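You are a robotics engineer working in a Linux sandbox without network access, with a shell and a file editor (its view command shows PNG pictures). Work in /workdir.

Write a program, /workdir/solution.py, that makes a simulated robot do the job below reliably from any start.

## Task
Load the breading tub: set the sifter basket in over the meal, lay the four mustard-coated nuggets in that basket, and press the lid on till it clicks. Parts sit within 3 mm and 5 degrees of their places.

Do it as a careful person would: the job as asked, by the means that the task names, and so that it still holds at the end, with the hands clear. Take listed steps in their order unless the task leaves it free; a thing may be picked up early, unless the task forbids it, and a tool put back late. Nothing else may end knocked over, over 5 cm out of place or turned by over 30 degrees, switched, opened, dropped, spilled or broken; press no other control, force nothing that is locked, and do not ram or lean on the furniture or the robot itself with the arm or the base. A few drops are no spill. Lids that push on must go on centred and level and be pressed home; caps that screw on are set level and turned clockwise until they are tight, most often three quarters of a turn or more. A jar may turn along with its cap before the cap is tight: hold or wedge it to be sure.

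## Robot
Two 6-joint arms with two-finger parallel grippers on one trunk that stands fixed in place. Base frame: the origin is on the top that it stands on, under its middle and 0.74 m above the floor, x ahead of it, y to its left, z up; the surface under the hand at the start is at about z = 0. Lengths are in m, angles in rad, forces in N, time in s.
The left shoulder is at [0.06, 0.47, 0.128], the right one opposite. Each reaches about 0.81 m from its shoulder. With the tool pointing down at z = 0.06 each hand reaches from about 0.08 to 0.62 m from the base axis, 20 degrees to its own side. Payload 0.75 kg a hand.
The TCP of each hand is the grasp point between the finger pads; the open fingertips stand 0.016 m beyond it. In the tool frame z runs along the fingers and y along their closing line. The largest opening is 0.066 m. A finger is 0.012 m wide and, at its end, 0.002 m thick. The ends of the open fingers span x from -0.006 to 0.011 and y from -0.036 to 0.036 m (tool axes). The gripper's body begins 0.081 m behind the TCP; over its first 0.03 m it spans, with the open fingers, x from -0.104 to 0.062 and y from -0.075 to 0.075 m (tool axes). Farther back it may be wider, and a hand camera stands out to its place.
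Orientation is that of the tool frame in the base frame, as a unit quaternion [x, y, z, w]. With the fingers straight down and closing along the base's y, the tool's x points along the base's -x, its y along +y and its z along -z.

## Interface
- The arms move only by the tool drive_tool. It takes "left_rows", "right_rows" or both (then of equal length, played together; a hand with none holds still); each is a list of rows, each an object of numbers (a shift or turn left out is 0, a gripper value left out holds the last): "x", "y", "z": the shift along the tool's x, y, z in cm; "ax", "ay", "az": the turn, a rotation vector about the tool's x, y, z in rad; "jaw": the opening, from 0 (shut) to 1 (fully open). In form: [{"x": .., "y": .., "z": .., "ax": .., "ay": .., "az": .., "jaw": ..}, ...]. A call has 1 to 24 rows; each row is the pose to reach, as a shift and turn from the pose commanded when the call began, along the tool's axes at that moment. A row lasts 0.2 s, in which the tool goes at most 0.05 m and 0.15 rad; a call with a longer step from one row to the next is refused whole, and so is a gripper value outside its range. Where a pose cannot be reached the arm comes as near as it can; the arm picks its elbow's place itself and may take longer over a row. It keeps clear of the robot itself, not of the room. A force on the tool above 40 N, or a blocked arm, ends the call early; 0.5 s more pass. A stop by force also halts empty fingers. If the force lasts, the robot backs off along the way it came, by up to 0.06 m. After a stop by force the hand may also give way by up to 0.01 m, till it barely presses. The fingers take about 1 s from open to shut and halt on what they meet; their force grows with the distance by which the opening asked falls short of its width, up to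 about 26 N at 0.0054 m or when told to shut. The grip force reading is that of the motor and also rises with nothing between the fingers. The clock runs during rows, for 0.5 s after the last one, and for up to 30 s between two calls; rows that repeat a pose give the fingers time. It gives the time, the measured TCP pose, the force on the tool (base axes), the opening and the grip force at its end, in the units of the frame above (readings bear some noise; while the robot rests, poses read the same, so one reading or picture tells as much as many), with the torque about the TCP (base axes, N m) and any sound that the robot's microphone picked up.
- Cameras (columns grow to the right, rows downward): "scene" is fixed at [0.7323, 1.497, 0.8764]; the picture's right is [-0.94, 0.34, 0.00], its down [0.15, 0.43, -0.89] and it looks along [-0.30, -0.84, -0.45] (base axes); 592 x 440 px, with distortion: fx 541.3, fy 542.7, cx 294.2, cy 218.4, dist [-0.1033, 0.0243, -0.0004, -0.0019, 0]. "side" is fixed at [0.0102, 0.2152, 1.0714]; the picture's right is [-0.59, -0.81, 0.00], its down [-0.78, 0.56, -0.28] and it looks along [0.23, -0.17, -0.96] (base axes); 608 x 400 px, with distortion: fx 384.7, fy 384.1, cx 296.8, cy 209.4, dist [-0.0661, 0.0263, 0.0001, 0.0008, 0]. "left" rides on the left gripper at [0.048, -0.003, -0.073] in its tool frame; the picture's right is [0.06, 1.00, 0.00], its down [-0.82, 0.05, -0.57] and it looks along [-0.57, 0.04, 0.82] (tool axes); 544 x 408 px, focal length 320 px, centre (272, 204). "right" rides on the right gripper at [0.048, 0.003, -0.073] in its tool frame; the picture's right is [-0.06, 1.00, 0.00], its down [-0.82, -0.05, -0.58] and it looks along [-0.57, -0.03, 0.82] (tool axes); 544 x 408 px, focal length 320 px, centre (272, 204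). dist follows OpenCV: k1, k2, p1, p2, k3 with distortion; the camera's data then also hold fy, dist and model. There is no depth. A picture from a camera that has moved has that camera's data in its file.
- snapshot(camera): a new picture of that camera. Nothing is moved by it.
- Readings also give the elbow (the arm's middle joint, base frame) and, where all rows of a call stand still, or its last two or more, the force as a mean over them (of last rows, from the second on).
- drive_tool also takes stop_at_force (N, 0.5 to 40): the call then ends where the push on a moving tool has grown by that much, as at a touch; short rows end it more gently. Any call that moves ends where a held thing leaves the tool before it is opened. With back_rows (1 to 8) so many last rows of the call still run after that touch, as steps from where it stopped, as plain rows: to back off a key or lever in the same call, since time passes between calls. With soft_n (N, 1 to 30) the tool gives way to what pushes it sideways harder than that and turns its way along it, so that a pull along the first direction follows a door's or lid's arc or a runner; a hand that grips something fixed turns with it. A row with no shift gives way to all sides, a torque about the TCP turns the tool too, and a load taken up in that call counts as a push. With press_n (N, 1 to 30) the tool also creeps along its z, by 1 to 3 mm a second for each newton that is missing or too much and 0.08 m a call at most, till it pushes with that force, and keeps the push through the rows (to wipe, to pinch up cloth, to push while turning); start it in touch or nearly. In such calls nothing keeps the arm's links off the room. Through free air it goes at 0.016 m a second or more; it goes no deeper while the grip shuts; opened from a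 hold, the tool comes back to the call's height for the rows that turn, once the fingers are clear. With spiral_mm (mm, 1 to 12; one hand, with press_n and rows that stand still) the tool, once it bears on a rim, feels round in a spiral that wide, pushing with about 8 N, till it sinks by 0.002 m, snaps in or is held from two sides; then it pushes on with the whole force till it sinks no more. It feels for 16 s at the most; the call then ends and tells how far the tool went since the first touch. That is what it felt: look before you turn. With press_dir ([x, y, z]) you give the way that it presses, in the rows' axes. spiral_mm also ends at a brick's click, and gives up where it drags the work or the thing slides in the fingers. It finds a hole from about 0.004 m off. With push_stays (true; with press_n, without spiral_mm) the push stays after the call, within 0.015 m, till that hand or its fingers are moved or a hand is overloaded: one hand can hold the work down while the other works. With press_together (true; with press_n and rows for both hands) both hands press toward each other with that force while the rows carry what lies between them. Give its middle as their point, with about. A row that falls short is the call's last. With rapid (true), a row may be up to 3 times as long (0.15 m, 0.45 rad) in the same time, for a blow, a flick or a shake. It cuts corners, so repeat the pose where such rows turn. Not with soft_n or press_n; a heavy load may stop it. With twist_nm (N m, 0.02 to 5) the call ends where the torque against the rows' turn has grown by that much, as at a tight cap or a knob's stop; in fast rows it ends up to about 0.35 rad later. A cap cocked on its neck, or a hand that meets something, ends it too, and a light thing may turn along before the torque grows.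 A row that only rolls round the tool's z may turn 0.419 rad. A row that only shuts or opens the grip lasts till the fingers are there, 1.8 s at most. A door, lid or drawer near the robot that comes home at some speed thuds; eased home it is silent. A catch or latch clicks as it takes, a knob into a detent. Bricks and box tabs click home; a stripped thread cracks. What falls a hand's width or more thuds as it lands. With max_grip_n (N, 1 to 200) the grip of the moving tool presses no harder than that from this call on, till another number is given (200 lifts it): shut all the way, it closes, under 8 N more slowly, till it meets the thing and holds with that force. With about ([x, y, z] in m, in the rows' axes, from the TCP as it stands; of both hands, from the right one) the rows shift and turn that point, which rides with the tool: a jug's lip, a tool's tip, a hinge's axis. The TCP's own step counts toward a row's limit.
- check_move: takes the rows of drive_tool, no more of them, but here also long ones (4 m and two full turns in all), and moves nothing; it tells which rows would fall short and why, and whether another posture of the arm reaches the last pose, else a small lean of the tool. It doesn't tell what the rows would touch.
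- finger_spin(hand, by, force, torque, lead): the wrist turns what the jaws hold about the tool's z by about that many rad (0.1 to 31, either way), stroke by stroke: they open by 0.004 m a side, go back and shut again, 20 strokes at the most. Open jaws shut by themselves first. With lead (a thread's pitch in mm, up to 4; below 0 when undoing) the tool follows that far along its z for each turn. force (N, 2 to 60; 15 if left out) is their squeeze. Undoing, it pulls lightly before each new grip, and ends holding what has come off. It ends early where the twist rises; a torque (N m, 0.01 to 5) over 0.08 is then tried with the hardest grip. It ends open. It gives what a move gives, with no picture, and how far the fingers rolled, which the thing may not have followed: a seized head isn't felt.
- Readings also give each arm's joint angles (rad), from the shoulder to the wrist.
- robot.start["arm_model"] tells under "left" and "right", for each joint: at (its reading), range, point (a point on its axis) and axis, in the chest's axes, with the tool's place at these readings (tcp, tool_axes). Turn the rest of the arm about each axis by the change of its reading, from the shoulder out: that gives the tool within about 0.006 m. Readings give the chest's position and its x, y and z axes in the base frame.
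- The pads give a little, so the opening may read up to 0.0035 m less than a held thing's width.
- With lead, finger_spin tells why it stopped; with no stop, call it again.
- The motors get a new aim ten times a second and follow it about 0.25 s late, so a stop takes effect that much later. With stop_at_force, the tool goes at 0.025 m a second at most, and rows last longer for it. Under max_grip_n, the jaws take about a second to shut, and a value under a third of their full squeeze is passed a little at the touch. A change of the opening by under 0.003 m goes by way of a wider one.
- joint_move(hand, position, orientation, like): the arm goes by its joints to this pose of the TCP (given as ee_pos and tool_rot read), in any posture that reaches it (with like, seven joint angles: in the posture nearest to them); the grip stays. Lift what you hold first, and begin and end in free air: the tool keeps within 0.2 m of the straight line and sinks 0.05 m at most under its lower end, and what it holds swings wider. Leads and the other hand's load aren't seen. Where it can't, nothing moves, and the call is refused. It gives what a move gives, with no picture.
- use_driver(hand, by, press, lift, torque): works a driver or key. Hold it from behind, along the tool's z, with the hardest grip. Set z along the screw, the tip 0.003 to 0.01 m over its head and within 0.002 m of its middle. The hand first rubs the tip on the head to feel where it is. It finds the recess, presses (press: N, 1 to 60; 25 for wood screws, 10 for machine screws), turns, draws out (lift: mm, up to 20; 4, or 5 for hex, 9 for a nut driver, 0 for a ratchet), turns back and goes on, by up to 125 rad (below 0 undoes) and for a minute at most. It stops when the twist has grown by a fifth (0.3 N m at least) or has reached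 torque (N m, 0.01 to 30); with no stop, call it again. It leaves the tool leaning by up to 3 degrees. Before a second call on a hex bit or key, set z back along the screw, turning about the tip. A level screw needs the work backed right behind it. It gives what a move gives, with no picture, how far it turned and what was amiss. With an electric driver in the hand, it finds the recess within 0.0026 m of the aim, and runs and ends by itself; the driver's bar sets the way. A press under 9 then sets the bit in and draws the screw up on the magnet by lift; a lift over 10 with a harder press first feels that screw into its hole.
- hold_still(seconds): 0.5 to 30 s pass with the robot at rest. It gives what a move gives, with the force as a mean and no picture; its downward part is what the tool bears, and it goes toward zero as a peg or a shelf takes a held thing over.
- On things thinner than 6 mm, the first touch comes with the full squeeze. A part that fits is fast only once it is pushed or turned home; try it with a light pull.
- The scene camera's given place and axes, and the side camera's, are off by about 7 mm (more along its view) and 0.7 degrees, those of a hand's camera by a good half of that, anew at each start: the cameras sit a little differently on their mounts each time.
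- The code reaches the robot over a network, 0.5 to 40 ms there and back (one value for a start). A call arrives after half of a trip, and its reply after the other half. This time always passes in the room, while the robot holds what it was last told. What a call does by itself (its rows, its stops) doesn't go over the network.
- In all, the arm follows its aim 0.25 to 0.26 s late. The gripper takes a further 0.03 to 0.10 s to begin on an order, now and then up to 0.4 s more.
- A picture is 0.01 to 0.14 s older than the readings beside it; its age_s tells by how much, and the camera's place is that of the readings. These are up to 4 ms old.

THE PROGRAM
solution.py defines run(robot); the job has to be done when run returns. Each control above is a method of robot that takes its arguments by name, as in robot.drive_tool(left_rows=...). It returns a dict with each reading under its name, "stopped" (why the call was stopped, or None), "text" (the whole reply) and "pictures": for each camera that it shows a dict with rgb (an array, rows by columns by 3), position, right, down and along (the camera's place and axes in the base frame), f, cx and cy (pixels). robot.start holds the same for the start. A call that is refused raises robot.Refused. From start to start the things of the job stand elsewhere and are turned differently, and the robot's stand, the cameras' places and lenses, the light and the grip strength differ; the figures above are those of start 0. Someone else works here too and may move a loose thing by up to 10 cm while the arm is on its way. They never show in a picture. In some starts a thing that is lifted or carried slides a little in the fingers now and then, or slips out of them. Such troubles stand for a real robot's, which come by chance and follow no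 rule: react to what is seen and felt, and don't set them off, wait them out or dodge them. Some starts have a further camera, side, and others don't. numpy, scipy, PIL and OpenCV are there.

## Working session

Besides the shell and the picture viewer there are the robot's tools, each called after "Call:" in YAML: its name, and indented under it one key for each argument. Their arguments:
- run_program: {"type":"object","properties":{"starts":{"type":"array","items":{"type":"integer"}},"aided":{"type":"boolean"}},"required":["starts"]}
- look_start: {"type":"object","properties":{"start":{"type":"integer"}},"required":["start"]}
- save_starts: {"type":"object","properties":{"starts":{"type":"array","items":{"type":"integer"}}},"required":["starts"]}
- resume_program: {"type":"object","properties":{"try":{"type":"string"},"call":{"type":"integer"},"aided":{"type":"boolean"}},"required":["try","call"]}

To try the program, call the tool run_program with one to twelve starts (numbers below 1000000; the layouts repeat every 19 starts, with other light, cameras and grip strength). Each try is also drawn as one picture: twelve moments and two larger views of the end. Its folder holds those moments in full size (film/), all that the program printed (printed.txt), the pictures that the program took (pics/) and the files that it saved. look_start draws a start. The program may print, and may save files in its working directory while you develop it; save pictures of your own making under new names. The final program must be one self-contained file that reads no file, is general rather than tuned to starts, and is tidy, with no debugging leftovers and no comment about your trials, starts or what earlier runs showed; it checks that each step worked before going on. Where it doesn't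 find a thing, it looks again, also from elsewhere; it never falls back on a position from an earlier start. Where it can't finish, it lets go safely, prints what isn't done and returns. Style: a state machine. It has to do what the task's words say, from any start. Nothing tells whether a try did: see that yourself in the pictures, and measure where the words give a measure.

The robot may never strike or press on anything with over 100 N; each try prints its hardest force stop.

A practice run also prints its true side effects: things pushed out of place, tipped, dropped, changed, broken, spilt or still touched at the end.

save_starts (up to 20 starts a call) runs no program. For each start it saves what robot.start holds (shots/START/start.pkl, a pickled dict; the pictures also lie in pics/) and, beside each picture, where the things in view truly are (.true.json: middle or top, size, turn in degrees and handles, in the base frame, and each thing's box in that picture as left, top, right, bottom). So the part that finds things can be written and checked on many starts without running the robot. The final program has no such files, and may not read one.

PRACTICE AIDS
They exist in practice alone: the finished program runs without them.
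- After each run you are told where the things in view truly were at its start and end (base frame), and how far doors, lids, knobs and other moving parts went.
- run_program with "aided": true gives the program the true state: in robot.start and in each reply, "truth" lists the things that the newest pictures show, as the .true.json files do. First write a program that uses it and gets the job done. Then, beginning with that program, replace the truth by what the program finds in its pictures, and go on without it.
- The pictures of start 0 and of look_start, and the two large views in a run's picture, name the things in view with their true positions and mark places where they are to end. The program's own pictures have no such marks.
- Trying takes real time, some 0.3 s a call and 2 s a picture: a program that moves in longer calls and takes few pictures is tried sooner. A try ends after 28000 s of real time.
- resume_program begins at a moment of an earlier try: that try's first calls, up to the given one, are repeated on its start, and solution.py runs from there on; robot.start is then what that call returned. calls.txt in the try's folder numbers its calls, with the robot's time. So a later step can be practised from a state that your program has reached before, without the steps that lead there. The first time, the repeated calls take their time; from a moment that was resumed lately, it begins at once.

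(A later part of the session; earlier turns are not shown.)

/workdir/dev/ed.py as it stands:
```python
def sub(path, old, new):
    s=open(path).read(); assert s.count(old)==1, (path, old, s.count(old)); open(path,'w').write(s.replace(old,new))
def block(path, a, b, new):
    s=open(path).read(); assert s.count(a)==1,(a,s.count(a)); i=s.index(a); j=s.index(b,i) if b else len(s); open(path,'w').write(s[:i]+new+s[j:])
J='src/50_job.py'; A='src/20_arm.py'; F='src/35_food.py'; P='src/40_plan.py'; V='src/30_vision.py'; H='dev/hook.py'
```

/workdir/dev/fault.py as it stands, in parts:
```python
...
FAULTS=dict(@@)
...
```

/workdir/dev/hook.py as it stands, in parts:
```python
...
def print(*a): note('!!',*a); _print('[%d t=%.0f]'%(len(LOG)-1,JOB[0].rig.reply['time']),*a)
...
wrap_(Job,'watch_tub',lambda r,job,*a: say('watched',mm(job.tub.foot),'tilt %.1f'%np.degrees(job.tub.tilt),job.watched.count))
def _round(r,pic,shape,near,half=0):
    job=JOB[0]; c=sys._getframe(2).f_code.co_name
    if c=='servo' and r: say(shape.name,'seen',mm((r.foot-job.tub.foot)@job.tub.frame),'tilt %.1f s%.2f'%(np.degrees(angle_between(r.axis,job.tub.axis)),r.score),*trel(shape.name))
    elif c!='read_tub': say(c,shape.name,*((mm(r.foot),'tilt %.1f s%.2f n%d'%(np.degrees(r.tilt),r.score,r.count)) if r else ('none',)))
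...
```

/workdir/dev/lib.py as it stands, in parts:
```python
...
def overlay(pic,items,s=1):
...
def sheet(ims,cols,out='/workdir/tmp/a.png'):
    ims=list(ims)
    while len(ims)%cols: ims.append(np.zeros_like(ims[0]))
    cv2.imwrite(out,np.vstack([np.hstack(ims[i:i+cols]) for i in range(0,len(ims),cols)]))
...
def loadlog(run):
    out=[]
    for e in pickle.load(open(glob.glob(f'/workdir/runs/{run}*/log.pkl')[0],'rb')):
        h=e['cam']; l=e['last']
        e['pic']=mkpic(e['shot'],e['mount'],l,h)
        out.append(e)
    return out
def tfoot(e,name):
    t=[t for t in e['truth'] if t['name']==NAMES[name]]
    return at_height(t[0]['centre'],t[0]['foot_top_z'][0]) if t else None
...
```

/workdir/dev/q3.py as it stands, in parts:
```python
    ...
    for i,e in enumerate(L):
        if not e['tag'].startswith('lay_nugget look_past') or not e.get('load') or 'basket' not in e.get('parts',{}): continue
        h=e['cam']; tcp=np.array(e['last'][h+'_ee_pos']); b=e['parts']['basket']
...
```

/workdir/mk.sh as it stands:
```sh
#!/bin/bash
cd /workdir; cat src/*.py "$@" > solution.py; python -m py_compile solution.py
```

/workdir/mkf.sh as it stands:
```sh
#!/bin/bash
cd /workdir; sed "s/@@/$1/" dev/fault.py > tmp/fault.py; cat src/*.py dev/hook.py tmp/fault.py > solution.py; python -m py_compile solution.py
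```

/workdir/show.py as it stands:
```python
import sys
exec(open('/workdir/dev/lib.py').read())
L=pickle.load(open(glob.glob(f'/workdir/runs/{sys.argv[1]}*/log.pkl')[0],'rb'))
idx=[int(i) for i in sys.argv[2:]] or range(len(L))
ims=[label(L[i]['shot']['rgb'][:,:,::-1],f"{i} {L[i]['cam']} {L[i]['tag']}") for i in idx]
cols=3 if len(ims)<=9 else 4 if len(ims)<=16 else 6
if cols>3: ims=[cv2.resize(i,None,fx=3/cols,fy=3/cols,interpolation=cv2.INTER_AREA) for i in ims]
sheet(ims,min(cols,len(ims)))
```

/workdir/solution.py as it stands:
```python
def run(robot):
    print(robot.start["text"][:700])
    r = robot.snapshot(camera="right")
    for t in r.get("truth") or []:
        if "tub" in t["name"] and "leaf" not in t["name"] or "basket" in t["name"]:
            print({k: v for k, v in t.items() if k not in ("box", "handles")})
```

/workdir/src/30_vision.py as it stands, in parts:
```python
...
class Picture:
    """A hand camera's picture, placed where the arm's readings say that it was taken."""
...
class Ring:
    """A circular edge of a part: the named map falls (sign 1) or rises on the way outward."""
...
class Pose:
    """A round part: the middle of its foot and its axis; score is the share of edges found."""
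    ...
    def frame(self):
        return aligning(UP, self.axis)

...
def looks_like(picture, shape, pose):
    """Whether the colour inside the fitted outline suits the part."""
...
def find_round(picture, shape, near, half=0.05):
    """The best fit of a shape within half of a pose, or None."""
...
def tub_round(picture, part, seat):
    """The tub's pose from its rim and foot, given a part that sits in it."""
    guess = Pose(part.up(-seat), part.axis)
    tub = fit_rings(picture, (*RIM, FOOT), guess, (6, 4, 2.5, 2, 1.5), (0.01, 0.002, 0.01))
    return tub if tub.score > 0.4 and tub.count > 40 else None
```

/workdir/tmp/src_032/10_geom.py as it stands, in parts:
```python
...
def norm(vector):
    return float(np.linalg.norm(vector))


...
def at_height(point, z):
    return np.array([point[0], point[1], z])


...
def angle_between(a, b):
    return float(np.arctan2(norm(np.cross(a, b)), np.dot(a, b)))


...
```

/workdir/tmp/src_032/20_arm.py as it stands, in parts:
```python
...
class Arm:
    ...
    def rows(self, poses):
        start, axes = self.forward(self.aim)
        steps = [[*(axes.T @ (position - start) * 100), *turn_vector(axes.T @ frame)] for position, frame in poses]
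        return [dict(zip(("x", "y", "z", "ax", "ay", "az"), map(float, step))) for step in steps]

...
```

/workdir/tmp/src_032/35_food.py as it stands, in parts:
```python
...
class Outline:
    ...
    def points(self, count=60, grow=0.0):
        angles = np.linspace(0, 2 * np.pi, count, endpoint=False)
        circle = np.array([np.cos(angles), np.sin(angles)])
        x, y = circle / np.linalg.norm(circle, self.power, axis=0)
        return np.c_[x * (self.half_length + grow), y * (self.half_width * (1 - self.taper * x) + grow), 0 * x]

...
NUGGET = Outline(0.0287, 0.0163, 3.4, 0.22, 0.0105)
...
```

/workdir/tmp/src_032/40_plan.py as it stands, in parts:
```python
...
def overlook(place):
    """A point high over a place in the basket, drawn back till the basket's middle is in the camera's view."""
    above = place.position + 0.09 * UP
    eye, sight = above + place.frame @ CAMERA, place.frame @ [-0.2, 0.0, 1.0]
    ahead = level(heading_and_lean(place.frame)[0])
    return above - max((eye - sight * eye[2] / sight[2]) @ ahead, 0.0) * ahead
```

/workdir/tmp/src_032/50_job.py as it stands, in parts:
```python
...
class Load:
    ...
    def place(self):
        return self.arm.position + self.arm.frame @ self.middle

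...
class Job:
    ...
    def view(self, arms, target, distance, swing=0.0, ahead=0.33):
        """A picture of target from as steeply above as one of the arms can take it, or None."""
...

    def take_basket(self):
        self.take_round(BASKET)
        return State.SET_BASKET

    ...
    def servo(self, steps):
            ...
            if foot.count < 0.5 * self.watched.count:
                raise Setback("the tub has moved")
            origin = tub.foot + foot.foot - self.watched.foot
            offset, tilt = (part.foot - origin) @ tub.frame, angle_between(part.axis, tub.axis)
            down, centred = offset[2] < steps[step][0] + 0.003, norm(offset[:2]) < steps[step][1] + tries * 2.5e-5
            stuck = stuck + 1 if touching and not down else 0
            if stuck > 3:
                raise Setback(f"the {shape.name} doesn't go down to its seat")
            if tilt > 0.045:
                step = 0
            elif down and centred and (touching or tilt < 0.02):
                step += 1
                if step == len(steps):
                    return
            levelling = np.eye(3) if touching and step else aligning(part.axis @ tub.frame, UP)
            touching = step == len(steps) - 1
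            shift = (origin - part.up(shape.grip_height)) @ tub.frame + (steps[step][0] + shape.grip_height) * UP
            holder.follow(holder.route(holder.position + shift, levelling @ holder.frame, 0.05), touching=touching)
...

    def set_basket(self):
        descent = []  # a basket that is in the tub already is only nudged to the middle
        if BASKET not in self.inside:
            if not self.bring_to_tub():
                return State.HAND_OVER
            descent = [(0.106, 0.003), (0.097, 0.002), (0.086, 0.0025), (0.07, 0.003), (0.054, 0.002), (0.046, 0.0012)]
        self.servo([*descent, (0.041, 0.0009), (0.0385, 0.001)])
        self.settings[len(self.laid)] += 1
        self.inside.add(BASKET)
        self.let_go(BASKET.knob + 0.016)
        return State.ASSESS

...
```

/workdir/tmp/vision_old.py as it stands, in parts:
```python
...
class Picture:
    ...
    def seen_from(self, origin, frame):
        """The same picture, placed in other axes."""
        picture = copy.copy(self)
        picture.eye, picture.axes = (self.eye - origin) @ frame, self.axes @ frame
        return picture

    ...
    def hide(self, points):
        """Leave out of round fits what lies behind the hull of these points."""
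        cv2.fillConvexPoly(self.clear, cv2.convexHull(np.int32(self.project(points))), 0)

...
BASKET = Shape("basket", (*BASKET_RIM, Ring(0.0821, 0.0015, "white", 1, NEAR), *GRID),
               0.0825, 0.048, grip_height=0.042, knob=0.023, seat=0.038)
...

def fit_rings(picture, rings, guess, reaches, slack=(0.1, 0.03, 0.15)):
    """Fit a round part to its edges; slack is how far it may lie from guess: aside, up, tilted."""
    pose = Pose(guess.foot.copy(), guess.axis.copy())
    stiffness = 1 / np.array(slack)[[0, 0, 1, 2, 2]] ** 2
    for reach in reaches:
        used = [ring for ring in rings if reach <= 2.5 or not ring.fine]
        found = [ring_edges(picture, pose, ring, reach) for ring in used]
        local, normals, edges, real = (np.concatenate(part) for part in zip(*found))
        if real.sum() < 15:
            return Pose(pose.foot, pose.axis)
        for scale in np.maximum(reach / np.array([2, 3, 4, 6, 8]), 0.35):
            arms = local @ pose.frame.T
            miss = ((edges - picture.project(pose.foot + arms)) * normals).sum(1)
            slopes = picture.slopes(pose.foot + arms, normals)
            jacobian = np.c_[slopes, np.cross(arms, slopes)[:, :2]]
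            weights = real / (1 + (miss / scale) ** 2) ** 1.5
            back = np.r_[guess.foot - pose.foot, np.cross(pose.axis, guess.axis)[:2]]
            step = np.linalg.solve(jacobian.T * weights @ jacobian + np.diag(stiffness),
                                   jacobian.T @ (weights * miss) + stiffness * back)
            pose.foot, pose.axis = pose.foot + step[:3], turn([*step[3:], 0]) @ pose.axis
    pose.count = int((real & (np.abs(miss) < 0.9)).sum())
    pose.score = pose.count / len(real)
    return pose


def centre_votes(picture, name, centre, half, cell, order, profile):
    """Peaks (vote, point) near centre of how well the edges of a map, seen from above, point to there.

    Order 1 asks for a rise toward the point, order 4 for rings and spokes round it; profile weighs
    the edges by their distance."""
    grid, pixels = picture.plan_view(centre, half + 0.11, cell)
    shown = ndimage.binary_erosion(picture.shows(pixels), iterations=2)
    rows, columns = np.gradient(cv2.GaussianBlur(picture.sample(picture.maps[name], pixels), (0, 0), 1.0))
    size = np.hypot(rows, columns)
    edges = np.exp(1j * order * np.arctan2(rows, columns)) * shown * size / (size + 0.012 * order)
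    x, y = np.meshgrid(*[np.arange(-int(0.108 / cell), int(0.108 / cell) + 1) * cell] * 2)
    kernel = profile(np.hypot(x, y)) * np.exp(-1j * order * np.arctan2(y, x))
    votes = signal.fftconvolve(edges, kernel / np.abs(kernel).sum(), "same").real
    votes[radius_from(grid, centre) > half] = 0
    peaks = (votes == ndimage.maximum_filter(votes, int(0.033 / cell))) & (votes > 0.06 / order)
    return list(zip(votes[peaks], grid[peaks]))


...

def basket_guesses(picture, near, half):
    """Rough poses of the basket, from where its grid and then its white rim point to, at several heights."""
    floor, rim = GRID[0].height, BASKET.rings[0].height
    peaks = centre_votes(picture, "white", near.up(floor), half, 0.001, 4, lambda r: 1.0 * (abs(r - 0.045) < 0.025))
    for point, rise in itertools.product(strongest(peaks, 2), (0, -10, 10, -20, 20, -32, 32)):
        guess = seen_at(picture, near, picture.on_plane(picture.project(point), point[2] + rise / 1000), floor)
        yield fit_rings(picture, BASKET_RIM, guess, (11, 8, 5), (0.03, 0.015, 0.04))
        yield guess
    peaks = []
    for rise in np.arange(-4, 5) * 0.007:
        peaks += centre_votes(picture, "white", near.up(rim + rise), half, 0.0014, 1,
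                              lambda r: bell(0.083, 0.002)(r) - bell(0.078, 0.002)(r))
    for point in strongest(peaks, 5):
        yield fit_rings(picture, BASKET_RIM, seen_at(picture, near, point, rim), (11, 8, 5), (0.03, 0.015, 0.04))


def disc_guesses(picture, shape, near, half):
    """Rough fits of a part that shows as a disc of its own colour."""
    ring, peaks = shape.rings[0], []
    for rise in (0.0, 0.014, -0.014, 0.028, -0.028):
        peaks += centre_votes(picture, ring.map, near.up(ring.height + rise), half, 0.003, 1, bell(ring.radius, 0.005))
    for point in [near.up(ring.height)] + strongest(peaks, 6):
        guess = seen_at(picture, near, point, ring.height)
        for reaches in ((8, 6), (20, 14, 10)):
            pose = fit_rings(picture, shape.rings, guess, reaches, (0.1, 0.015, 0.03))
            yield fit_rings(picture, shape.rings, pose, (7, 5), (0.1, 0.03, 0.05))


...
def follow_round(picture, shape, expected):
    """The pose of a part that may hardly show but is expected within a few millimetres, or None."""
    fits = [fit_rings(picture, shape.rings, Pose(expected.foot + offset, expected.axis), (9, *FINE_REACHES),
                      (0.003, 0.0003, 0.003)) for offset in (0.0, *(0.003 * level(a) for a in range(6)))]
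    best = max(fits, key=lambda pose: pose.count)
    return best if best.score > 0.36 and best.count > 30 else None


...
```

Call:
resume_program:
  try: "032_start1911"
  call: 313
  aided: true

```text
start 1911: the program ran to its end; ended at 463 s after 1 calls; force stops 0; side effects: breader lid is still touched; picture: runs/035_start1911/film.png
truly, at the start (base frame, m): breading tub middle [0.191, -0.105, 0.046], turned -66.0 degrees; sifter basket middle [0.343, 0.152, 0.032], turned -94.0 degrees; mustard-coated catfish nugget middle [0.442, -0.202, 0.011], turned -130.0 degrees; mustard-coated catfish nugget middle [0.19, -0.353, 0.011], turned 134.0 degrees; mustard-coated catfish nugget middle [0.413, -0.071, 0.011], turned 164.0 degrees; mustard-coated catfish nugget middle [0.493, -0.403, 0.011], turned 89.0 degrees; breading tub lid middle [0.314, 0.419, 0.027], turned 60.0 degrees; green drying board middle [0.35, 0.257, 0.004], turned -94.0 degrees; square glass dish middle [0.355, -0.355, 0.014], turned -90.0 degrees; breading tub leaflet middle [0.607, -0.123, 0.133], turned -87.0 degrees
truly, at the end (base frame, m): breading tub middle [0.191, -0.105, 0.046], turned -66.0 degrees; sifter basket middle [0.194, -0.105, 0.062], turned -124.0 degrees; mustard-coated catfish nugget middle [0.233, -0.078, 0.053], turned -29.0 degrees; mustard-coated catfish nugget middle [0.153, -0.128, 0.053], turned 168.0 degrees; mustard-coated catfish nugget middle [0.215, -0.139, 0.053], turned 65.0 degrees; mustard-coated catfish nugget middle [0.17, -0.068, 0.053], turned 169.0 degrees; breading tub lid middle [0.189, -0.107, 0.109], turned -9.0 degrees; square glass dish middle [0.355, -0.355, 0.014], turned -90.0 degrees; breading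 tub leaflet middle [0.607, -0.123, 0.133], turned -87.0 degrees; green drying board middle [0.35, 0.257, 0.004], turned -94.0 degrees
taken
{'name': 'breading tub', 'centre': [0.191, -0.105, 0.046], 'size': [0.181, 0.181, 0.092], 'yaw': -66.0, 'tilt': 0, 'foot_top_z': [0.0, 0.092]}
{'name': 'sifter basket', 'centre': [0.194, -0.105, 0.062], 'size': [0.165, 0.165, 0.048], 'yaw': -124.0, 'tilt': 0, 'foot_top_z': [0.038, 0.086]}
{'name': 'breading tub lid', 'centre': [0.189, -0.107, 0.109], 'size': [0.195, 0.195, 0.04], 'yaw': -9.0, 'tilt': 3, 'foot_top_z': [0.083, 0.134]}
```

```bash
cd /workdir; export OMP_NUM_THREADS=1; cat > dev/q10.py <<'E'
exec(open('/workdir/dev/lib.py').read())
def load(run,n):
    shot=json.load(open(f'runs/{run}/pics/{n}.json')); shot={k:(np.array(v) if isinstance(v,list) else v) for k,v in shot.items()}
    shot['rgb']=cv2.imread(f'runs/{run}/pics/{n}.png')[:,:,::-1]
    return Picture(shot)
run='032_start1911'
pic=load(run,'282_right'); b=find_round(pic,BASKET,Pose(np.array([.191,-.105,.038])),0.06); t=tub_round(pic,b,0.038); print('from above: shift',(b.foot-t.up(.038))@t.frame*1000,t.score,t.count,b.score)
pic=load(run,'319_right'); b=find_round(pic,BASKET,Pose(np.array([.191,-.105,.038])),0.06); print(b)
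t2=tub_round(pic,b,0.038); print('from the side: shift',t2 and ((b.foot-t2.up(.038))@t2.frame*1000,t2.score))
shift=at_height((find_round(load(run,'282_right'),BASKET,Pose(np.array([.191,-.105,.038])),0.06).foot-t.up(.038))@t.frame,0)
tub=Pose(b.foot-b.frame@(0.038*UP+shift),b.axis); last=Pose(tub.up(.12),tub.axis)
for n in (322,325,327,329,331,333,335,337,339,341,343,345,347,350,352):
    p=find_round(load(run,f'{n}_right'),LID,last,0.05); last=p
    print(n,(p.foot-tub.foot)@tub.frame*1000,'tilt %.1f'%np.degrees(angle_between(p.axis,tub.axis)),'s %.2f'%p.score)
E
python3 dev/q10.py; for f in runs/0{27,29,30}*/trace.txt; do grep -B1 "^PRESS_LID" $f | grep "lid seen" | cut -c1-100; done
```

```text
   [107] lid seen [ 0.8 -1.6 86.7] tilt 2.2 s0.92 true [ 0. -3. 87.] 1
   [98] lid seen [-0.7 -0.6 86.5] tilt 0.1 s0.95 true [ 0.  0. 84.] 1
   [86] lid seen [-0.7 -0.1 85.1] tilt 0.2 s0.97 true [ 0.  0. 85.] 0
   [83] lid seen [-0.3 -0.5 83. ] tilt 0.4 s0.92 true [ 0. -1. 85.] 0
   [61] lid seen [-0.1 -1.1 86. ] tilt 0.4 s0.96 true [ 0. -1. 85.] 0
   [74] lid seen [-0.1 -2.5 85.2] tilt 0.2 s0.97 true [ 0.  0. 85.] 1
   [77] lid seen [ 0.2 -2.4 84.9] tilt 0.6 s0.96 true [ 0. -1. 84.] 1
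   [79] lid seen [-0.4 -1.8 83.2] tilt 0.2 s0.90 true [-1. -3. 84.] 1
   [77] lid seen [-0.7  0.1 85.5] tilt 0.3 s0.96 true [ 0. -1. 85.] 0
   [81] lid seen [-0.5 -0.9 86.1] tilt 0.4 s0.93 true [ 0. -1. 85.] 0
   [76] lid seen [ 0.6 -0.7 86.8] tilt 2.1 s0.94 true [ 0. -1. 83.] 2
   [65] lid seen [-0.3 -1.7 85. ] tilt 0.1 s0.95 true [ 0.  0. 84.] 1
   [94] lid seen [-0.3 -1.1 86.3] tilt 0.2 s0.97 true [ 0.  0. 85.] 1
   [80] lid seen [-2.4 -2.4 85.4] tilt 0.3 s0.95 true [ 0. -1. 84.] 1
   [77] lid seen [-1.3 -2.9 85. ] tilt 0.4 s0.96 true [-1. -3. 86.] 0
   [91] lid seen [-0.5 -0.1 84.3] tilt 0.0 s0.93 true [ 0. -1. 85.] 0
   [64] lid seen [-0.6  0.6 85.5] tilt 0.2 s0.95 true [ 0.  1. 85.] 0
   [86] lid seen [ 0.4  0.2 86. ] tilt 0.3 s0.94 true [ 0. -1. 84.] 1
   [80] lid seen [-0.3 -0.5 86. ] tilt 0.4 s0.96 true [-1. -1. 85.] 0
   [75] lid seen [-0.  -3.4 84.9] tilt 0.1 s0.95 true [ 0. -1. 85.] 1Traceback (most recent call last):
  File "/workdir/dev/q10.py", line 7, in <module>
    pic=load(run,'282_right'); b=find_round(pic,BASKET,Pose(np.array([.191,-.105,.038])),0.06); t=tub_round(pic,b,0.038); print('from above: shift',(b.foot-t.up(.038))@t.frame*1000,t.score,t.count,b.score)
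                                                                                                                                                            ^^^^
AttributeError: 'NoneType' object has no attribute 'up'
```

```bash
cd /workdir; export OMP_NUM_THREADS=1; sed -i 's/282_right/298_right/g' dev/q10.py; python3 dev/q10.py
```

```text
from above: shift [ 1.3  0.4 -0.5] 0.959731543624161 143 0.8412322274881516
Pose(foot=array([ 0.2, -0.1,  0. ]), axis=array([ 0., -0.,  1.]), score=0.7166666666666667, count=344)
from the side: shift (array([ 1.7,  0.5, -0.4]), 0.47058823529411764)
322 [-15.1   9.5 127.6] tilt 2.6 s 0.85
325 [ -2.    0.4 104.2] tilt 0.6 s 0.91
327 [ -0.7  -1.8 101. ] tilt 0.2 s 0.94
329 [-1.2  4.2 98.3] tilt 0.6 s 0.91
331 [ -0.8  -0.2 104.6] tilt 0.3 s 0.92
333 [  0.3  -3.2 101.4] tilt 0.8 s 0.92
335 [ -0.9  -1.7 101.2] tilt 0.4 s 0.92
337 [-2.3  0.5 99.3] tilt 0.3 s 0.95
339 [ -1.5   1.1 101.4] tilt 0.3 s 0.88
341 [ -0.5  -2.  102.8] tilt 0.4 s 0.90
343 [  0.3  -4.3 101.8] tilt 1.0 s 0.95
345 [ -0.1   0.  100.2] tilt 0.4 s 0.88
347 [ 0.1 -0.2 99.9] tilt 0.4 s 0.87
350 [-0.5  0.4 94.2] tilt 0.3 s 0.95
352 [-0.2 -1.5 86.6] tilt 2.2 s 0.94
```

```bash
cd /workdir; for f in runs/0{26,27,29,30}*/trace.txt; do grep -B1 "^ASSESS" $f | grep "basket seen" | sed 's/.*tilt \([0-9.]*\) .*/\1/'; done | sort -n | tr '\n' ' '; echo; for f in runs/0{21,24,25,26}*/trace.txt; do grep -B1 "^PRESS_LID" $f | grep "lid seen" | sed 's/.*tilt \([0-9.]*\) .*/\1/'; done | sort -n | tr '\n' ' '; echo; for f in runs/0{26,27,29,30}*/trace.txt; do grep -c "lid seen" $f; done | tr '\n' ' '; grep -n "overlook" src/*.py
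```

```text
0.0 0.0 0.1 0.1 0.1 0.1 0.2 0.2 0.2 0.2 0.2 0.2 0.2 0.2 0.2 0.2 0.2 0.2 0.2 0.2 0.2 0.3 0.3 0.3 0.3 0.3 0.3 0.3 0.3 0.3 0.3 0.3 0.3 0.3 0.3 0.4 0.5 0.5 0.5 0.6 0.6 0.7 
0.1 0.1 0.1 0.1 0.2 0.2 0.2 0.2 0.3 0.3 0.3 0.3 0.3 0.4 0.4 0.5 0.5 0.6 1.0 2.4 
7 5 6 5 8 6 6 6 6 10 6 5 7 8 11 11 7 7 11 6 7 16 9 8 7 11 6 6 src/40_plan.py:207:def overlook(place):
src/50_job.py:626:        above = at_height(expected.foot, BASKET.seat) + overlook(place)
```

```bash
cd /workdir; export OMP_NUM_THREADS=1 OPENBLAS_NUM_THREADS=1
python3 - <<'E'
exec(open('dev/ed.py').read())
sub(J,"            if tilt > 0.045:\n","            if tilt > (0.022 + tries * 5e-4 if touching else 0.045):\n")
sub(P,'''def overlook(place):
    """A point high over a place in the basket, drawn back till the basket's middle is in the camera's view."""
    above = place.position + 0.09 * UP
''','''def overlook(place, rise):
    """A point this far over a place in the basket, drawn back till the basket's middle is in the camera's view."""
    above = place.position + rise * UP
''')
sub(J,"overlook(place)\n","overlook(place, 0.09 + 0.025 * self.load.setbacks)\n")
E
cat > dev/q11.py <<'E'
# old against new fits on logged pictures of all kinds
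exec(open('/workdir/dev/lib.py').read())
import multiprocessing as mp, random
cv2.setNumThreads(1)
old=open('tmp/vision_old.py').read()
NEW=(fit_rings,basket_guesses)
exec(old[old.index('def fit_rings'):old.index('def centre_votes')]); exec(old[old.index('def basket_guesses'):old.index('def disc_guesses')]); OLD=(fit_rings,basket_guesses)
def both(f):
    global fit_rings,basket_guesses
    out=[]
    for fit_rings,basket_guesses in (OLD,NEW):
        t=time.process_time(); out.append((f(),time.process_time()-t))
    return out
def one(run):
    L=loadlog(run); rnd=random.Random(run); rows=[]
    for i,e in enumerate(L):
        pic=e['pic']; tag=e['tag']; b=e['parts'].get('basket'); f=None
        if tag.startswith('lay_nugget look_past') and i>1 and L[i-1]['tag']==tag and L[i-2]['tag']==tag and e['load'] and b:
            _,middle,axes=e['load']; own=pic.seen_from(pic.tcp+pic.frame@middle,pic.frame@axes)
            own.hide(np.r_[NUGGET.points(20,-0.004)+0.006*UP,NUGGET.points(20,-0.002)-0.002*UP])
            p=L[i-1]['pic']; B=Pose(b['foot'],b['axis']); foot=p.tcp+(B.foot-p.tcp)@B.frame
            ex=Pose(pic.tcp+B.frame@(foot-pic.tcp),B.axis); f=lambda: follow_round(pic,BASKET,ex); kind='follow'
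        elif tag.split()[0] in('take_basket','set_basket','assess') and tfoot(e,'basket') is not None and rnd.random()<0.2:
            near=Pose(tfoot(e,'basket')+[rnd.gauss(0,.01),rnd.gauss(0,.01),0]); f=lambda: find_round(pic,BASKET,near,0.06); kind=tag
        if f:
            (a,ta),(c,tc)=both(f); d=norm(a.foot-c.foot)*1000 if a and c else None
            rows.append((kind,d,ta,tc))
            if (a is None)!=(c is None) or d and d>0.8: print(run,i,kind,d and round(d,1),[p and (round(p.score,2),p.count) for p in (a,c)],flush=True)
    return rows
runs=[f[5:-8] for f in sorted(glob.glob('runs/0[23][790]*/log.pkl'))]
with mp.Pool(2) as P: R=sum(P.map(one,runs,1),[])
for k in sorted({r[0] for r in R}):
    r=[x for x in R if x[0]==k]; print(k,len(r),'both none',sum(x[1] is None for x in r),'time %.2f %.2f'%(np.mean([x[2] for x in r]),np.mean([x[3] for x in r])))
E
time python3 dev/q11.py
```

```text
assess view 38 both none 5 time 1.20 1.35
follow 80 both none 0 time 0.74 0.74
set_basket servo 59 both none 0 time 0.55 0.86
set_basket watch_tub 2 both none 1 time 4.31 4.56
take_basket take_round 19 both none 0 time 0.70 0.82
take_basket view 3 both none 0 time 0.41 0.92
take_basket watch_tub 3 both none 0 time 0.38 0.84
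real	3m44.027s
user	6m29.728s
sys	0m26.857s
```

```bash
cd /workdir; cat >> dev/fault.py <<'E'
_find=find_round
def find_round(pic,shape,near,half=0.05):
    r=_find(pic,shape,near,half); job=JOB[0]
    if sys._getframe(1).f_code.co_name=='lay_nugget' and FAULTS.get('blind',0)>0 and len(job.laid)==FAULTS.get('at',3):
        FAULTS['blind']-=1; return None
    return r
E
sed -i 's/^def _round(r,pic,shape,near,half=0):$/def _round(r,pic,shape,near,half=0):/; s/job=JOB\[0\]; c=sys._getframe(2).f_code.co_name$/job=JOB[0]; c=sys._getframe(2).f_code.co_name; c=sys._getframe(3).f_code.co_name if c=="find_round" else c/' dev/hook.py
./mkf.sh "blind=2,at=3"; grep -c "" solution.py
```

```text
1876
```

Call:
run_program:
  starts: [1903,1911,1913]
  aided: true

```text
start 1903: the program ran to its end; ended at 578 s after 395 calls; force stops 0; side effects: none; picture: runs/036_start1903/film.png
truly, at the start (base frame, m): breading tub middle [0.386, -0.116, 0.046], turned 73.0 degrees; sifter basket middle [0.363, 0.121, 0.032], turned 164.0 degrees; mustard-coated catfish nugget middle [0.29, -0.283, 0.016], turned 58.0 degrees; mustard-coated catfish nugget middle [0.294, -0.361, 0.016], turned 0.0 degrees; mustard-coated catfish nugget middle [0.383, -0.487, 0.011], turned 7.0 degrees; mustard-coated catfish nugget middle [0.475, -0.284, 0.011], turned 172.0 degrees; breading tub lid middle [0.313, 0.417, 0.026], turned 141.0 degrees; square glass dish middle [0.355, -0.355, 0.014], turned -90.0 degrees; green drying board middle [0.359, 0.241, 0.004], turned -91.0 degrees; breading tub leaflet middle [0.615, -0.095, 0.133], turned -90.0 degrees
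truly, at the end (base frame, m): breading tub middle [0.385, -0.117, 0.046], turned 73.0 degrees; sifter basket middle [0.385, -0.118, 0.062], turned 117.0 degrees; mustard-coated catfish nugget middle [0.428, -0.116, 0.053], turned 27.0 degrees; mustard-coated catfish nugget middle [0.385, -0.069, 0.053], turned -44.0 degrees; mustard-coated catfish nugget middle [0.339, -0.119, 0.053], turned 134.0 degrees; mustard-coated catfish nugget middle [0.39, -0.161, 0.053], turned 145.0 degrees; breading tub lid middle [0.385, -0.117, 0.104], turned 70.0 degrees; square glass dish middle [0.355, -0.355, 0.014], turned -90.0 degrees; green drying board middle [0.359, 0.241, 0.004], turned -91.0 degrees; breading tub leaflet middle [0.615, -0.095, 0.133], turned -90.0 degrees
[6 t=49] SET_BASKET: the left hand was stopped in row 10 (left hand): the held thing left the tool; the commanded pose is now the measured one
[39 t=227] LAY_NUGGET: the right hand was stopped in row 4 (right hand): the held thing left the tool; the commanded pose is now the measured one
[67 t=435] LAY_NUGGET: the basket isn't where it was
[70 t=463] LAY_NUGGET: the basket isn't where it was
pictures 86 cpu 95

start 1911: the program ran to its end; ended at 583 s after 367 calls; force stops 0; side effects: none; picture: runs/036_start1911/film.png
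truly, at the start (base frame, m): breading tub middle [0.191, -0.105, 0.046], turned -66.0 degrees; sifter basket middle [0.343, 0.152, 0.032], turned -94.0 degrees; mustard-coated catfish nugget middle [0.442, -0.202, 0.011], turned -130.0 degrees; mustard-coated catfish nugget middle [0.19, -0.353, 0.011], turned 134.0 degrees; mustard-coated catfish nugget middle [0.413, -0.071, 0.011], turned 164.0 degrees; mustard-coated catfish nugget middle [0.493, -0.403, 0.011], turned 89.0 degrees; breading tub lid middle [0.314, 0.419, 0.027], turned 60.0 degrees; green drying board middle [0.35, 0.257, 0.004], turned -94.0 degrees; square glass dish middle [0.355, -0.355, 0.014], turned -90.0 degrees; breading tub leaflet middle [0.607, -0.123, 0.133], turned -87.0 degrees
truly, at the end (base frame, m): breading tub middle [0.188, -0.106, 0.046], turned -66.0 degrees; sifter basket middle [0.188, -0.106, 0.062], turned -125.0 degrees; mustard-coated catfish nugget middle [0.211, -0.142, 0.053], turned 2.0 degrees; mustard-coated catfish nugget middle [0.149, -0.13, 0.053], turned 168.0 degrees; mustard-coated catfish nugget middle [0.22, -0.077, 0.053], turned 171.0 degrees; mustard-coated catfish nugget middle [0.166, -0.067, 0.053], turned 169.0 degrees; breading tub lid middle [0.188, -0.106, 0.104], turned -9.0 degrees; square glass dish middle [0.355, -0.355, 0.014], turned -90.0 degrees; green drying board middle [0.35, 0.257, 0.004], turned -94.0 degrees; breading tub leaflet middle [0.607, -0.123, 0.133], turned -87.0 degrees
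[58 t=359] LAY_NUGGET: the basket isn't where it was
[61 t=388] LAY_NUGGET: the basket isn't where it was
[64 t=415] LAY_NUGGET: the basket isn't where it was
pictures 87 cpu 134

start 1913: the program ran to its end; ended at 538 s after 351 calls; force stops 0; side effects: none; picture: runs/036_start1913/film.png
truly, at the start (base frame, m): breading tub middle [0.264, 0.024, 0.046], turned -178.0 degrees; sifter basket middle [0.232, 0.269, 0.031], turned 0.0 degrees; mustard-coated catfish nugget middle [0.284, -0.108, 0.011], turned -80.0 degrees; mustard-coated catfish nugget middle [0.221, -0.324, 0.011], turned 159.0 degrees; mustard-coated catfish nugget middle [0.411, 0.04, 0.011], turned -76.0 degrees; mustard-coated catfish nugget middle [0.325, -0.386, 0.011], turned 59.0 degrees; breading tub lid middle [0.343, 0.49, 0.028], turned 11.0 degrees; green drying board middle [0.347, 0.345, 0.004], turned -90.0 degrees; square glass dish middle [0.355, -0.255, 0.014], turned -90.0 degrees; breading tub leaflet middle [0.607, -0.099, 0.133], turned -89.0 degrees
truly, at the end (base frame, m): breading tub middle [0.263, 0.024, 0.046], turned -178.0 degrees; sifter basket middle [0.263, 0.023, 0.062], turned -15.0 degrees; mustard-coated catfish nugget middle [0.246, 0.065, 0.053], turned -15.0 degrees; mustard-coated catfish nugget middle [0.287, -0.02, 0.053], turned -176.0 degrees; mustard-coated catfish nugget middle [0.223, 0.006, 0.053], turned -35.0 degrees; mustard-coated catfish nugget middle [0.298, 0.043, 0.053], turned 82.0 degrees; breading tub lid middle [0.263, 0.024, 0.104], turned -59.0 degrees; green drying board middle [0.347, 0.345, 0.004], turned -90.0 degrees; square glass dish middle [0.356, -0.254, 0.014], turned -90.0 degrees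; breading tub leaflet middle [0.607, -0.099, 0.133], turned -89.0 degrees
[58 t=392] LAY_NUGGET: the basket isn't where it was
[61 t=424] LAY_NUGGET: the basket isn't where it was
pictures 78 cpu 99
```

```bash
cd /workdir; for s in 1911 1903 1913; do echo == $s; awk '/isn.t where it was/{c++} c>=1 && n<34 {print; n++}' runs/036_start$s/trace.txt | grep -v "^RECOVER\|look_past\| place " | cut -c1-150 | head -24; done; python3 show.py 036_start1911 57 58 60 61 63 64 >/dev/null
```

```text
== 1911
!! LAY_NUGGET: the basket isn't where it was
LAY_NUGGET t=365 cpu 91
   [60] lay_nugget basket [182.4 -94.2  38.7] tilt 3.0 s0.81 n133
   [61] tub [ 195.3 -113.5    5.6] 0.87 ['basket'] [-0.5 -0.3 -0.5] tilt 2.1 true [ 0.  0. 38.] 0 laid ['44@122 s0.97', '44@-147 s0.88', '44@-58 s0.82
!! LAY_NUGGET: the basket isn't where it was
LAY_NUGGET t=393 cpu 98
   [63] lay_nugget basket none
   [64] tub [ 196.6 -113.5    2.2] 0.87 ['basket'] [-0.6 -0.3 -0.4] tilt 1.9 true [ 0.  0. 38.] 0 laid ['42@-54 s1.10', '44@121 s1.00', '45@-148 s0.98
!! LAY_NUGGET: the basket isn't where it was
PUT_BACK t=420 cpu 103
   [65] nuggets_outside ['[168.  -99.5] -105 s1.18', '[ 219. -170.] 75 s0.84', '[ 160.5 -186.5] 165 s0.77']
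   [65] lower right short 0.0 miss [1.4 0.6 1. ] [2.1 1.8 2.2]
ASSESS t=448 cpu 105
   [66] tub [181.3 -92.8   0. ] 0.92 ['basket'] [-0.6  0.1 -0.5] tilt 2.8 true [ 0.  0. 38.] 0 laid ['43@-57 s1.01', '45@-151 s0.94', '44@117 s0.93']
TAKE_NUGGET t=450 cpu 107
   [67] nuggets_outside ['[359.4 -13.4] -120 s1.57']
   [67] refit [ 359. -340.] -2 s-0.00
   [67] grasp right [361.3 -10.   21.6] head 60 lean [4.9 8.4] open 66 clear 21.3 cost 0.2
   [68] close_in ['[360.4 -12.4] -120 s1.13']
   [69] close_in ['[362.4 -15.4] -123 s1.17']
   [69] lower right short 0.0 miss [-0.8 -1.  -1. ] [ 0.3 -0.2  4.9]
   [69] grip right 34.7 9.6
LAY_NUGGET t=472 cpu 111
== 1903
!! LAY_NUGGET: the basket isn't where it was
LAY_NUGGET t=441 cpu 66
   [69] lay_nugget basket [ 390.1 -109.6   36.6] tilt 2.8 s0.78 n139
   [70] tub [ 391.1 -118.5   -0.2] 0.60 ['basket'] [-0.4 -0.9 -0.7] tilt 0.2 true [ 0. -1. 38.] 0 laid ['48@95 s1.07', '44@-176 s1.06', '43@8 s1.04']
!! LAY_NUGGET: the basket isn't where it was
LAY_NUGGET t=468 cpu 73
   [72] lay_nugget basket [ 392.5 -109.8   37.5] tilt 2.7 s0.82 n143
   [73] follow [ 388.1 -110.1   37.3] tilt 2.7 s0.73 n153
   [73] lower right short 0.0 miss [1.3 1.2 0.9] [1.2 1.5 2.8]
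ASSESS t=499 cpu 79
   [74] tub [ 393.7 -107.8    0.8] 0.81 ['basket'] [-0.3 -0.5 -0.7] tilt 2.6 true [ 0. -1. 38.] 0 laid ['43@3 s1.09', '45@-179 s1.06', '44@-82 s0.99',
TAKE_LID t=501 cpu 80
   [75] locate lid [318.6 429.5   8.1] tilt 2.5 s1.00 n120
   [76] take_round lid [319.5 415.1  11.9] tilt 6.5 s1.00 n72
   [77] take_round lid [316.6 412.4   9. ] tilt 6.2 s1.00 n69
   [77] lower left short 0.0 miss [ 1.  -2.3  1.4] [-3.5 -0.5  7.2]
   [77] grip left 32.3 25.1
SET_LID t=522 cpu 81
   [78] watch_tub basket [ 394.9 -109.4   47.8] tilt 2.5 s0.77 n331
   [78] watched [ 396.8 -108.6    9.9] tilt 2.5 23
   [79] lid seen [ 11.6  12.2 129. ] tilt 2.5 s0.89 true [ 12.  10. 127.] 3
   [80] lid seen [  2.6  -1.3 108.6] tilt 0.4 s0.92 true [  3.  -1. 107.] 1
   [81] lid seen [  1.1   0.3 108.4] tilt 0.4 s0.90 true [  1.   0. 107.] 1
== 1913
!! LAY_NUGGET: the basket isn't where it was
LAY_NUGGET t=398 cpu 73
   [60] lay_nugget basket [266.8  24.9  37. ] tilt 0.3 s0.73 n151
   [61] tub [263.6  39.9   2.5] 0.70 ['basket'] [ 0.2 -0.4 -0.6] tilt 2.7 true [ 0. -1. 38.] 0 laid ['45@111 s1.06', '39@29 s0.98', '49@-61 s0.84']
!! LAY_NUGGET: the basket isn't where it was
LAY_NUGGET t=429 cpu 79
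   [63] lay_nugget basket [267.7  24.6  37.2] tilt 0.5 s0.76 n169
   [64] follow [260.8  26.7  37.5] tilt 0.5 s0.64 n119
   [64] lower left short 0.0 miss [ 0.1 -0.9  0.2] [0.4 0.7 1.5]
ASSESS t=464 cpu 86
   [65] tub [269.6  28.3  -0.8] 0.89 ['basket'] [ 0.3 -0.5 -0.5] tilt 1.5 true [ 0. -1. 38.] 0 laid ['44@118 s1.06', '43@-149 s0.98', '39@36 s0.95', '
TAKE_LID t=467 cpu 88
   [66] locate lid [336.2 505.6  13.2] tilt 2.8 s1.00 n106
   [67] take_round lid [343.4 494.    8.8] tilt 0.4 s1.00 n75
   [68] take_round lid [343.7 491.5   8.1] tilt 0.6 s1.00 n62
   [68] lower left short 0.0 miss [ 1.5 -0.   2.4] [0.7 0.3 3.7]
   [68] grip left 31.6 33.5
SET_LID t=486 cpu 89
   [69] watch_tub basket [263.9  36.5  48.8] tilt 2.4 s0.75 n357
   [69] watched [263.7  38.6  10.8] tilt 2.4 24
   [70] lid seen [  1.8  18.  130.2] tilt 0.3 s0.94 true [  1.  18. 131.] 0
   [71] lid seen [ -0.7  -1.4 107.7] tilt 0.2 s0.90 true [  0.  -2. 107.] 0
   [72] lid seen [ -1.3  -0.7 100.8] tilt 0.3 s0.95 true [ -1.  -1. 100.] 1
```

```bash
cd /workdir; export OMP_NUM_THREADS=1; cat > dev/q12.py <<'E'
exec(open('/workdir/dev/lib.py').read())
L=loadlog('036_start1911'); ims=[]
for i in (57,60,63):
    e=L[i]; pic=e['pic']; _,middle,axes=e['load']; b=e['parts']['basket']; near=Pose(b['foot'],b['axis'])
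    own=pic.seen_from(pic.tcp+pic.frame@middle,pic.frame@axes); own.hide(np.r_[NUGGET.points(20,-0.004)+0.006*UP,NUGGET.points(20,-0.002)-0.002*UP])
    res=[fit_rings(pic,BASKET.rings,g,FINE_REACHES) for g in itertools.chain([near],basket_guesses(pic,near,0.07))]
    k=sorted(range(len(res)),key=lambda j:-res[j].count)[:4]
    print(i,near.foot*1000,near.axis*57,[(j,res[j].count,round(res[j].score,2),(res[j].foot*1000).round().tolist(),(res[j].axis[:2]*57).round(1).tolist(),bool(looks_like(pic,BASKET,res[j]))) for j in k])
    im=overlay(pic,[([Ring(r.radius,r.height,r.map,r.sign,r.span) for r in BASKET.rings],res[k[0]])]); im[pic.clear==0]//=2; ims.append(im)
sheet(ims,3)
E
python3 dev/q12.py
```

```text
57 [180.5 -94.6  36.7] [ 1.3 -3.4 56.9] [(0, 119, 0.76, [181.0, -97.0, 37.0], [1.1, -3.7], True), (34, 119, 0.76, [181.0, -97.0, 37.0], [1.2, -3.7], True), (38, 62, 0.4, [173.0, -90.0, 21.0], [3.7, -8.0], True), (20, 60, 0.29, [209.0, -101.0, 40.0], [7.2, -11.8], True)]
60 [ 195.  -113.    42.5] [-1.8  0.9 57. ] [(36, 133, 0.81, [182.0, -94.0, 39.0], [0.6, -2.9], True), (37, 133, 0.81, [182.0, -94.0, 39.0], [0.6, -2.9], True), (34, 65, 0.36, [192.0, -102.0, 59.0], [3.2, 6.0], True), (6, 54, 0.22, [162.0, -62.0, 34.0], [0.6, -1.6], True)]
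63 [ 193.7 -113.1   43. ] [-1.8  1.1 57. ] [(24, 90, 0.48, [180.0, -88.0, 39.0], [-3.1, -0.8], True), (10, 87, 0.33, [164.0, -84.0, 59.0], [-10.4, -6.3], True), (23, 80, 0.41, [178.0, -85.0, 35.0], [-4.0, 0.7], True), (12, 76, 0.24, [149.0, -68.0, 42.0], [-14.2, -4.1], True)]
```

View /workdir/tmp/a.png

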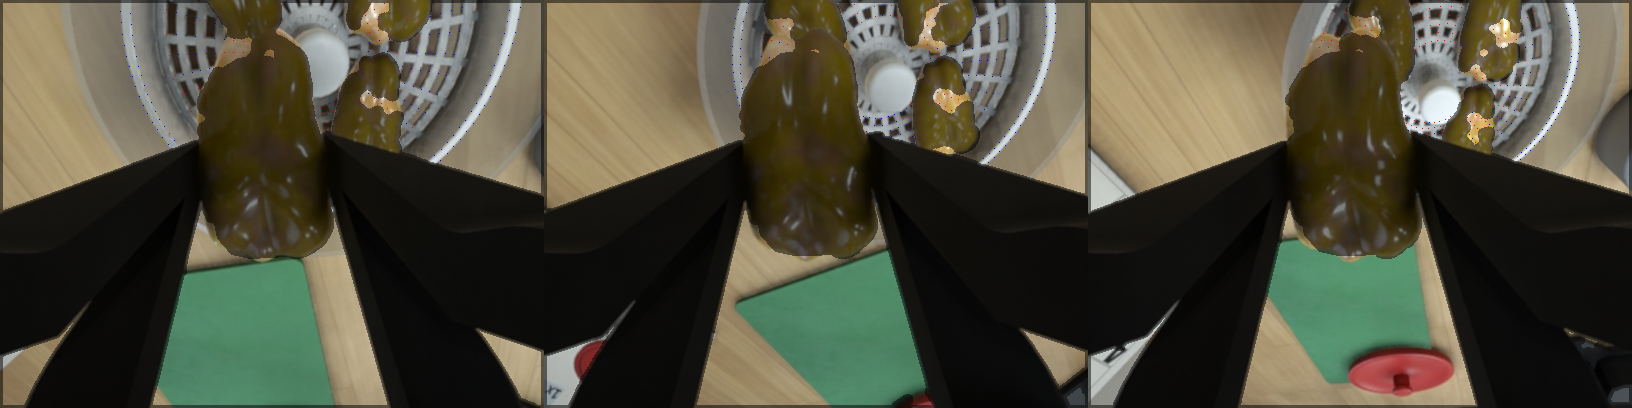

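```bash
cd /workdir; ./mk.sh; diff tmp/solution_032.py solution.py; head -42 solution.py; awk 'length>120' solution.py | wc -l; python3 -m pyflakes solution.py 2>&1 | head; grep -n "open(\|truth\|pickle" solution.py; md5sum solution.py; cp -r src tmp/src_037
```

```text
434c434
<     fine: bool = False  # used only once the fit is close
---
>     fine: bool = False  # used only once the fit is close, or where the others hardly show
530,531c530,532
<         used = [ring for ring in rings if reach <= 2.5 or not ring.fine]
<         found = [ring_edges(picture, pose, ring, reach) for ring in used]
---
>         found = [ring_edges(picture, pose, ring, reach) for ring in rings if not ring.fine]
>         if reach <= 2.5 or reach <= 5 and sum(len(points) for points, *_ in found) < 40:
>             found += [ring_edges(picture, pose, ring, reach) for ring in rings if ring.fine]
601a603,610
> def ring_guesses(picture, near, half, height, profile):
>     """Rough poses of the basket from white rings at a height on it, sought at several distances."""
>     peaks = []
>     for rise in np.arange(-4, 5) * 0.007:
>         peaks += centre_votes(picture, "white", near.up(height + rise), half, 0.0014, 1, profile)
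>     return [seen_at(picture, near, point, height) for point in strongest(peaks, 5)]
> 
> 
603c612
<     """Rough poses of the basket, from where its grid and then its white rim point to, at several heights."""
---
>     """Rough poses of the basket: from its grid's rings, from where that grid points to, from its white rim."""
604a614,615
>     yield from ring_guesses(picture, near, half, floor,
>                             lambda r: sum(ring.sign * bell(ring.radius, 0.0015)(r) for ring in GRID))
610,615c621,622
<     peaks = []
<     for rise in np.arange(-4, 5) * 0.007:
<         peaks += centre_votes(picture, "white", near.up(rim + rise), half, 0.0014, 1,
<                               lambda r: bell(0.083, 0.002)(r) - bell(0.078, 0.002)(r))
<     for point in strongest(peaks, 5):
<         yield fit_rings(picture, BASKET_RIM, seen_at(picture, near, point, rim), (11, 8, 5), (0.03, 0.015, 0.04))
---
>     for guess in ring_guesses(picture, near, half, rim, lambda r: bell(0.083, 0.002)(r) - bell(0.078, 0.002)(r)):
>         yield fit_rings(picture, BASKET_RIM, guess, (11, 8, 5), (0.03, 0.015, 0.04))
987,989c994,996
< def overlook(place):
<     """A point high over a place in the basket, drawn back till the basket's middle is in the camera's view."""
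<     above = place.position + 0.09 * UP
---
> def overlook(place, rise):
>     """A point this far over a place in the basket, drawn back till the basket's middle is in the camera's view."""
>     above = place.position + rise * UP
1384c1391
<             if tilt > 0.045:
---
>             if tilt > (0.022 + tries * 5e-4 if touching else 0.045):
1618c1625
<         above = at_height(expected.foot, BASKET.seat) + overlook(place)
---
>         above = at_height(expected.foot, BASKET.seat) + overlook(place, 0.09 + 0.025 * self.load.setbacks)
"""Load the breading tub: basket in, four nuggets in the basket, lid pressed on.

The arms' readings are some millimetres and degrees off, so all fine work is measured in the
hand cameras, relative to the fingers or to the tub. One hand carries a round part while the
other hand's camera watches it go in.

The job is a state machine. ASSESS looks into the tub, which checks the step before, and picks
the next one from what it sees there. A step that goes wrong leads to RECOVER and a fresh look.
"""
import copy
import itertools
import re
from collections import Counter
from dataclasses import dataclass, field
from enum import Enum, auto

import cv2
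import numpy as np
from scipy import ndimage, signal
from scipy.spatial.transform import Rotation

UP = np.array([0.0, 0.0, 1.0])


class Setback(Exception):
    """A step went wrong in a way that calls for a fresh look and another try."""


# ---------------------------------------------------------------- geometry

def turn(vector):
    return Rotation.from_rotvec(vector).as_matrix()


def turn_vector(matrix):
    return Rotation.from_matrix(matrix).as_rotvec()


def norm(vector):
    return float(np.linalg.norm(vector))


0
python3.13: No module named pyflakes
5565a845729bb7b41bed97e281db7907  solution.py
```

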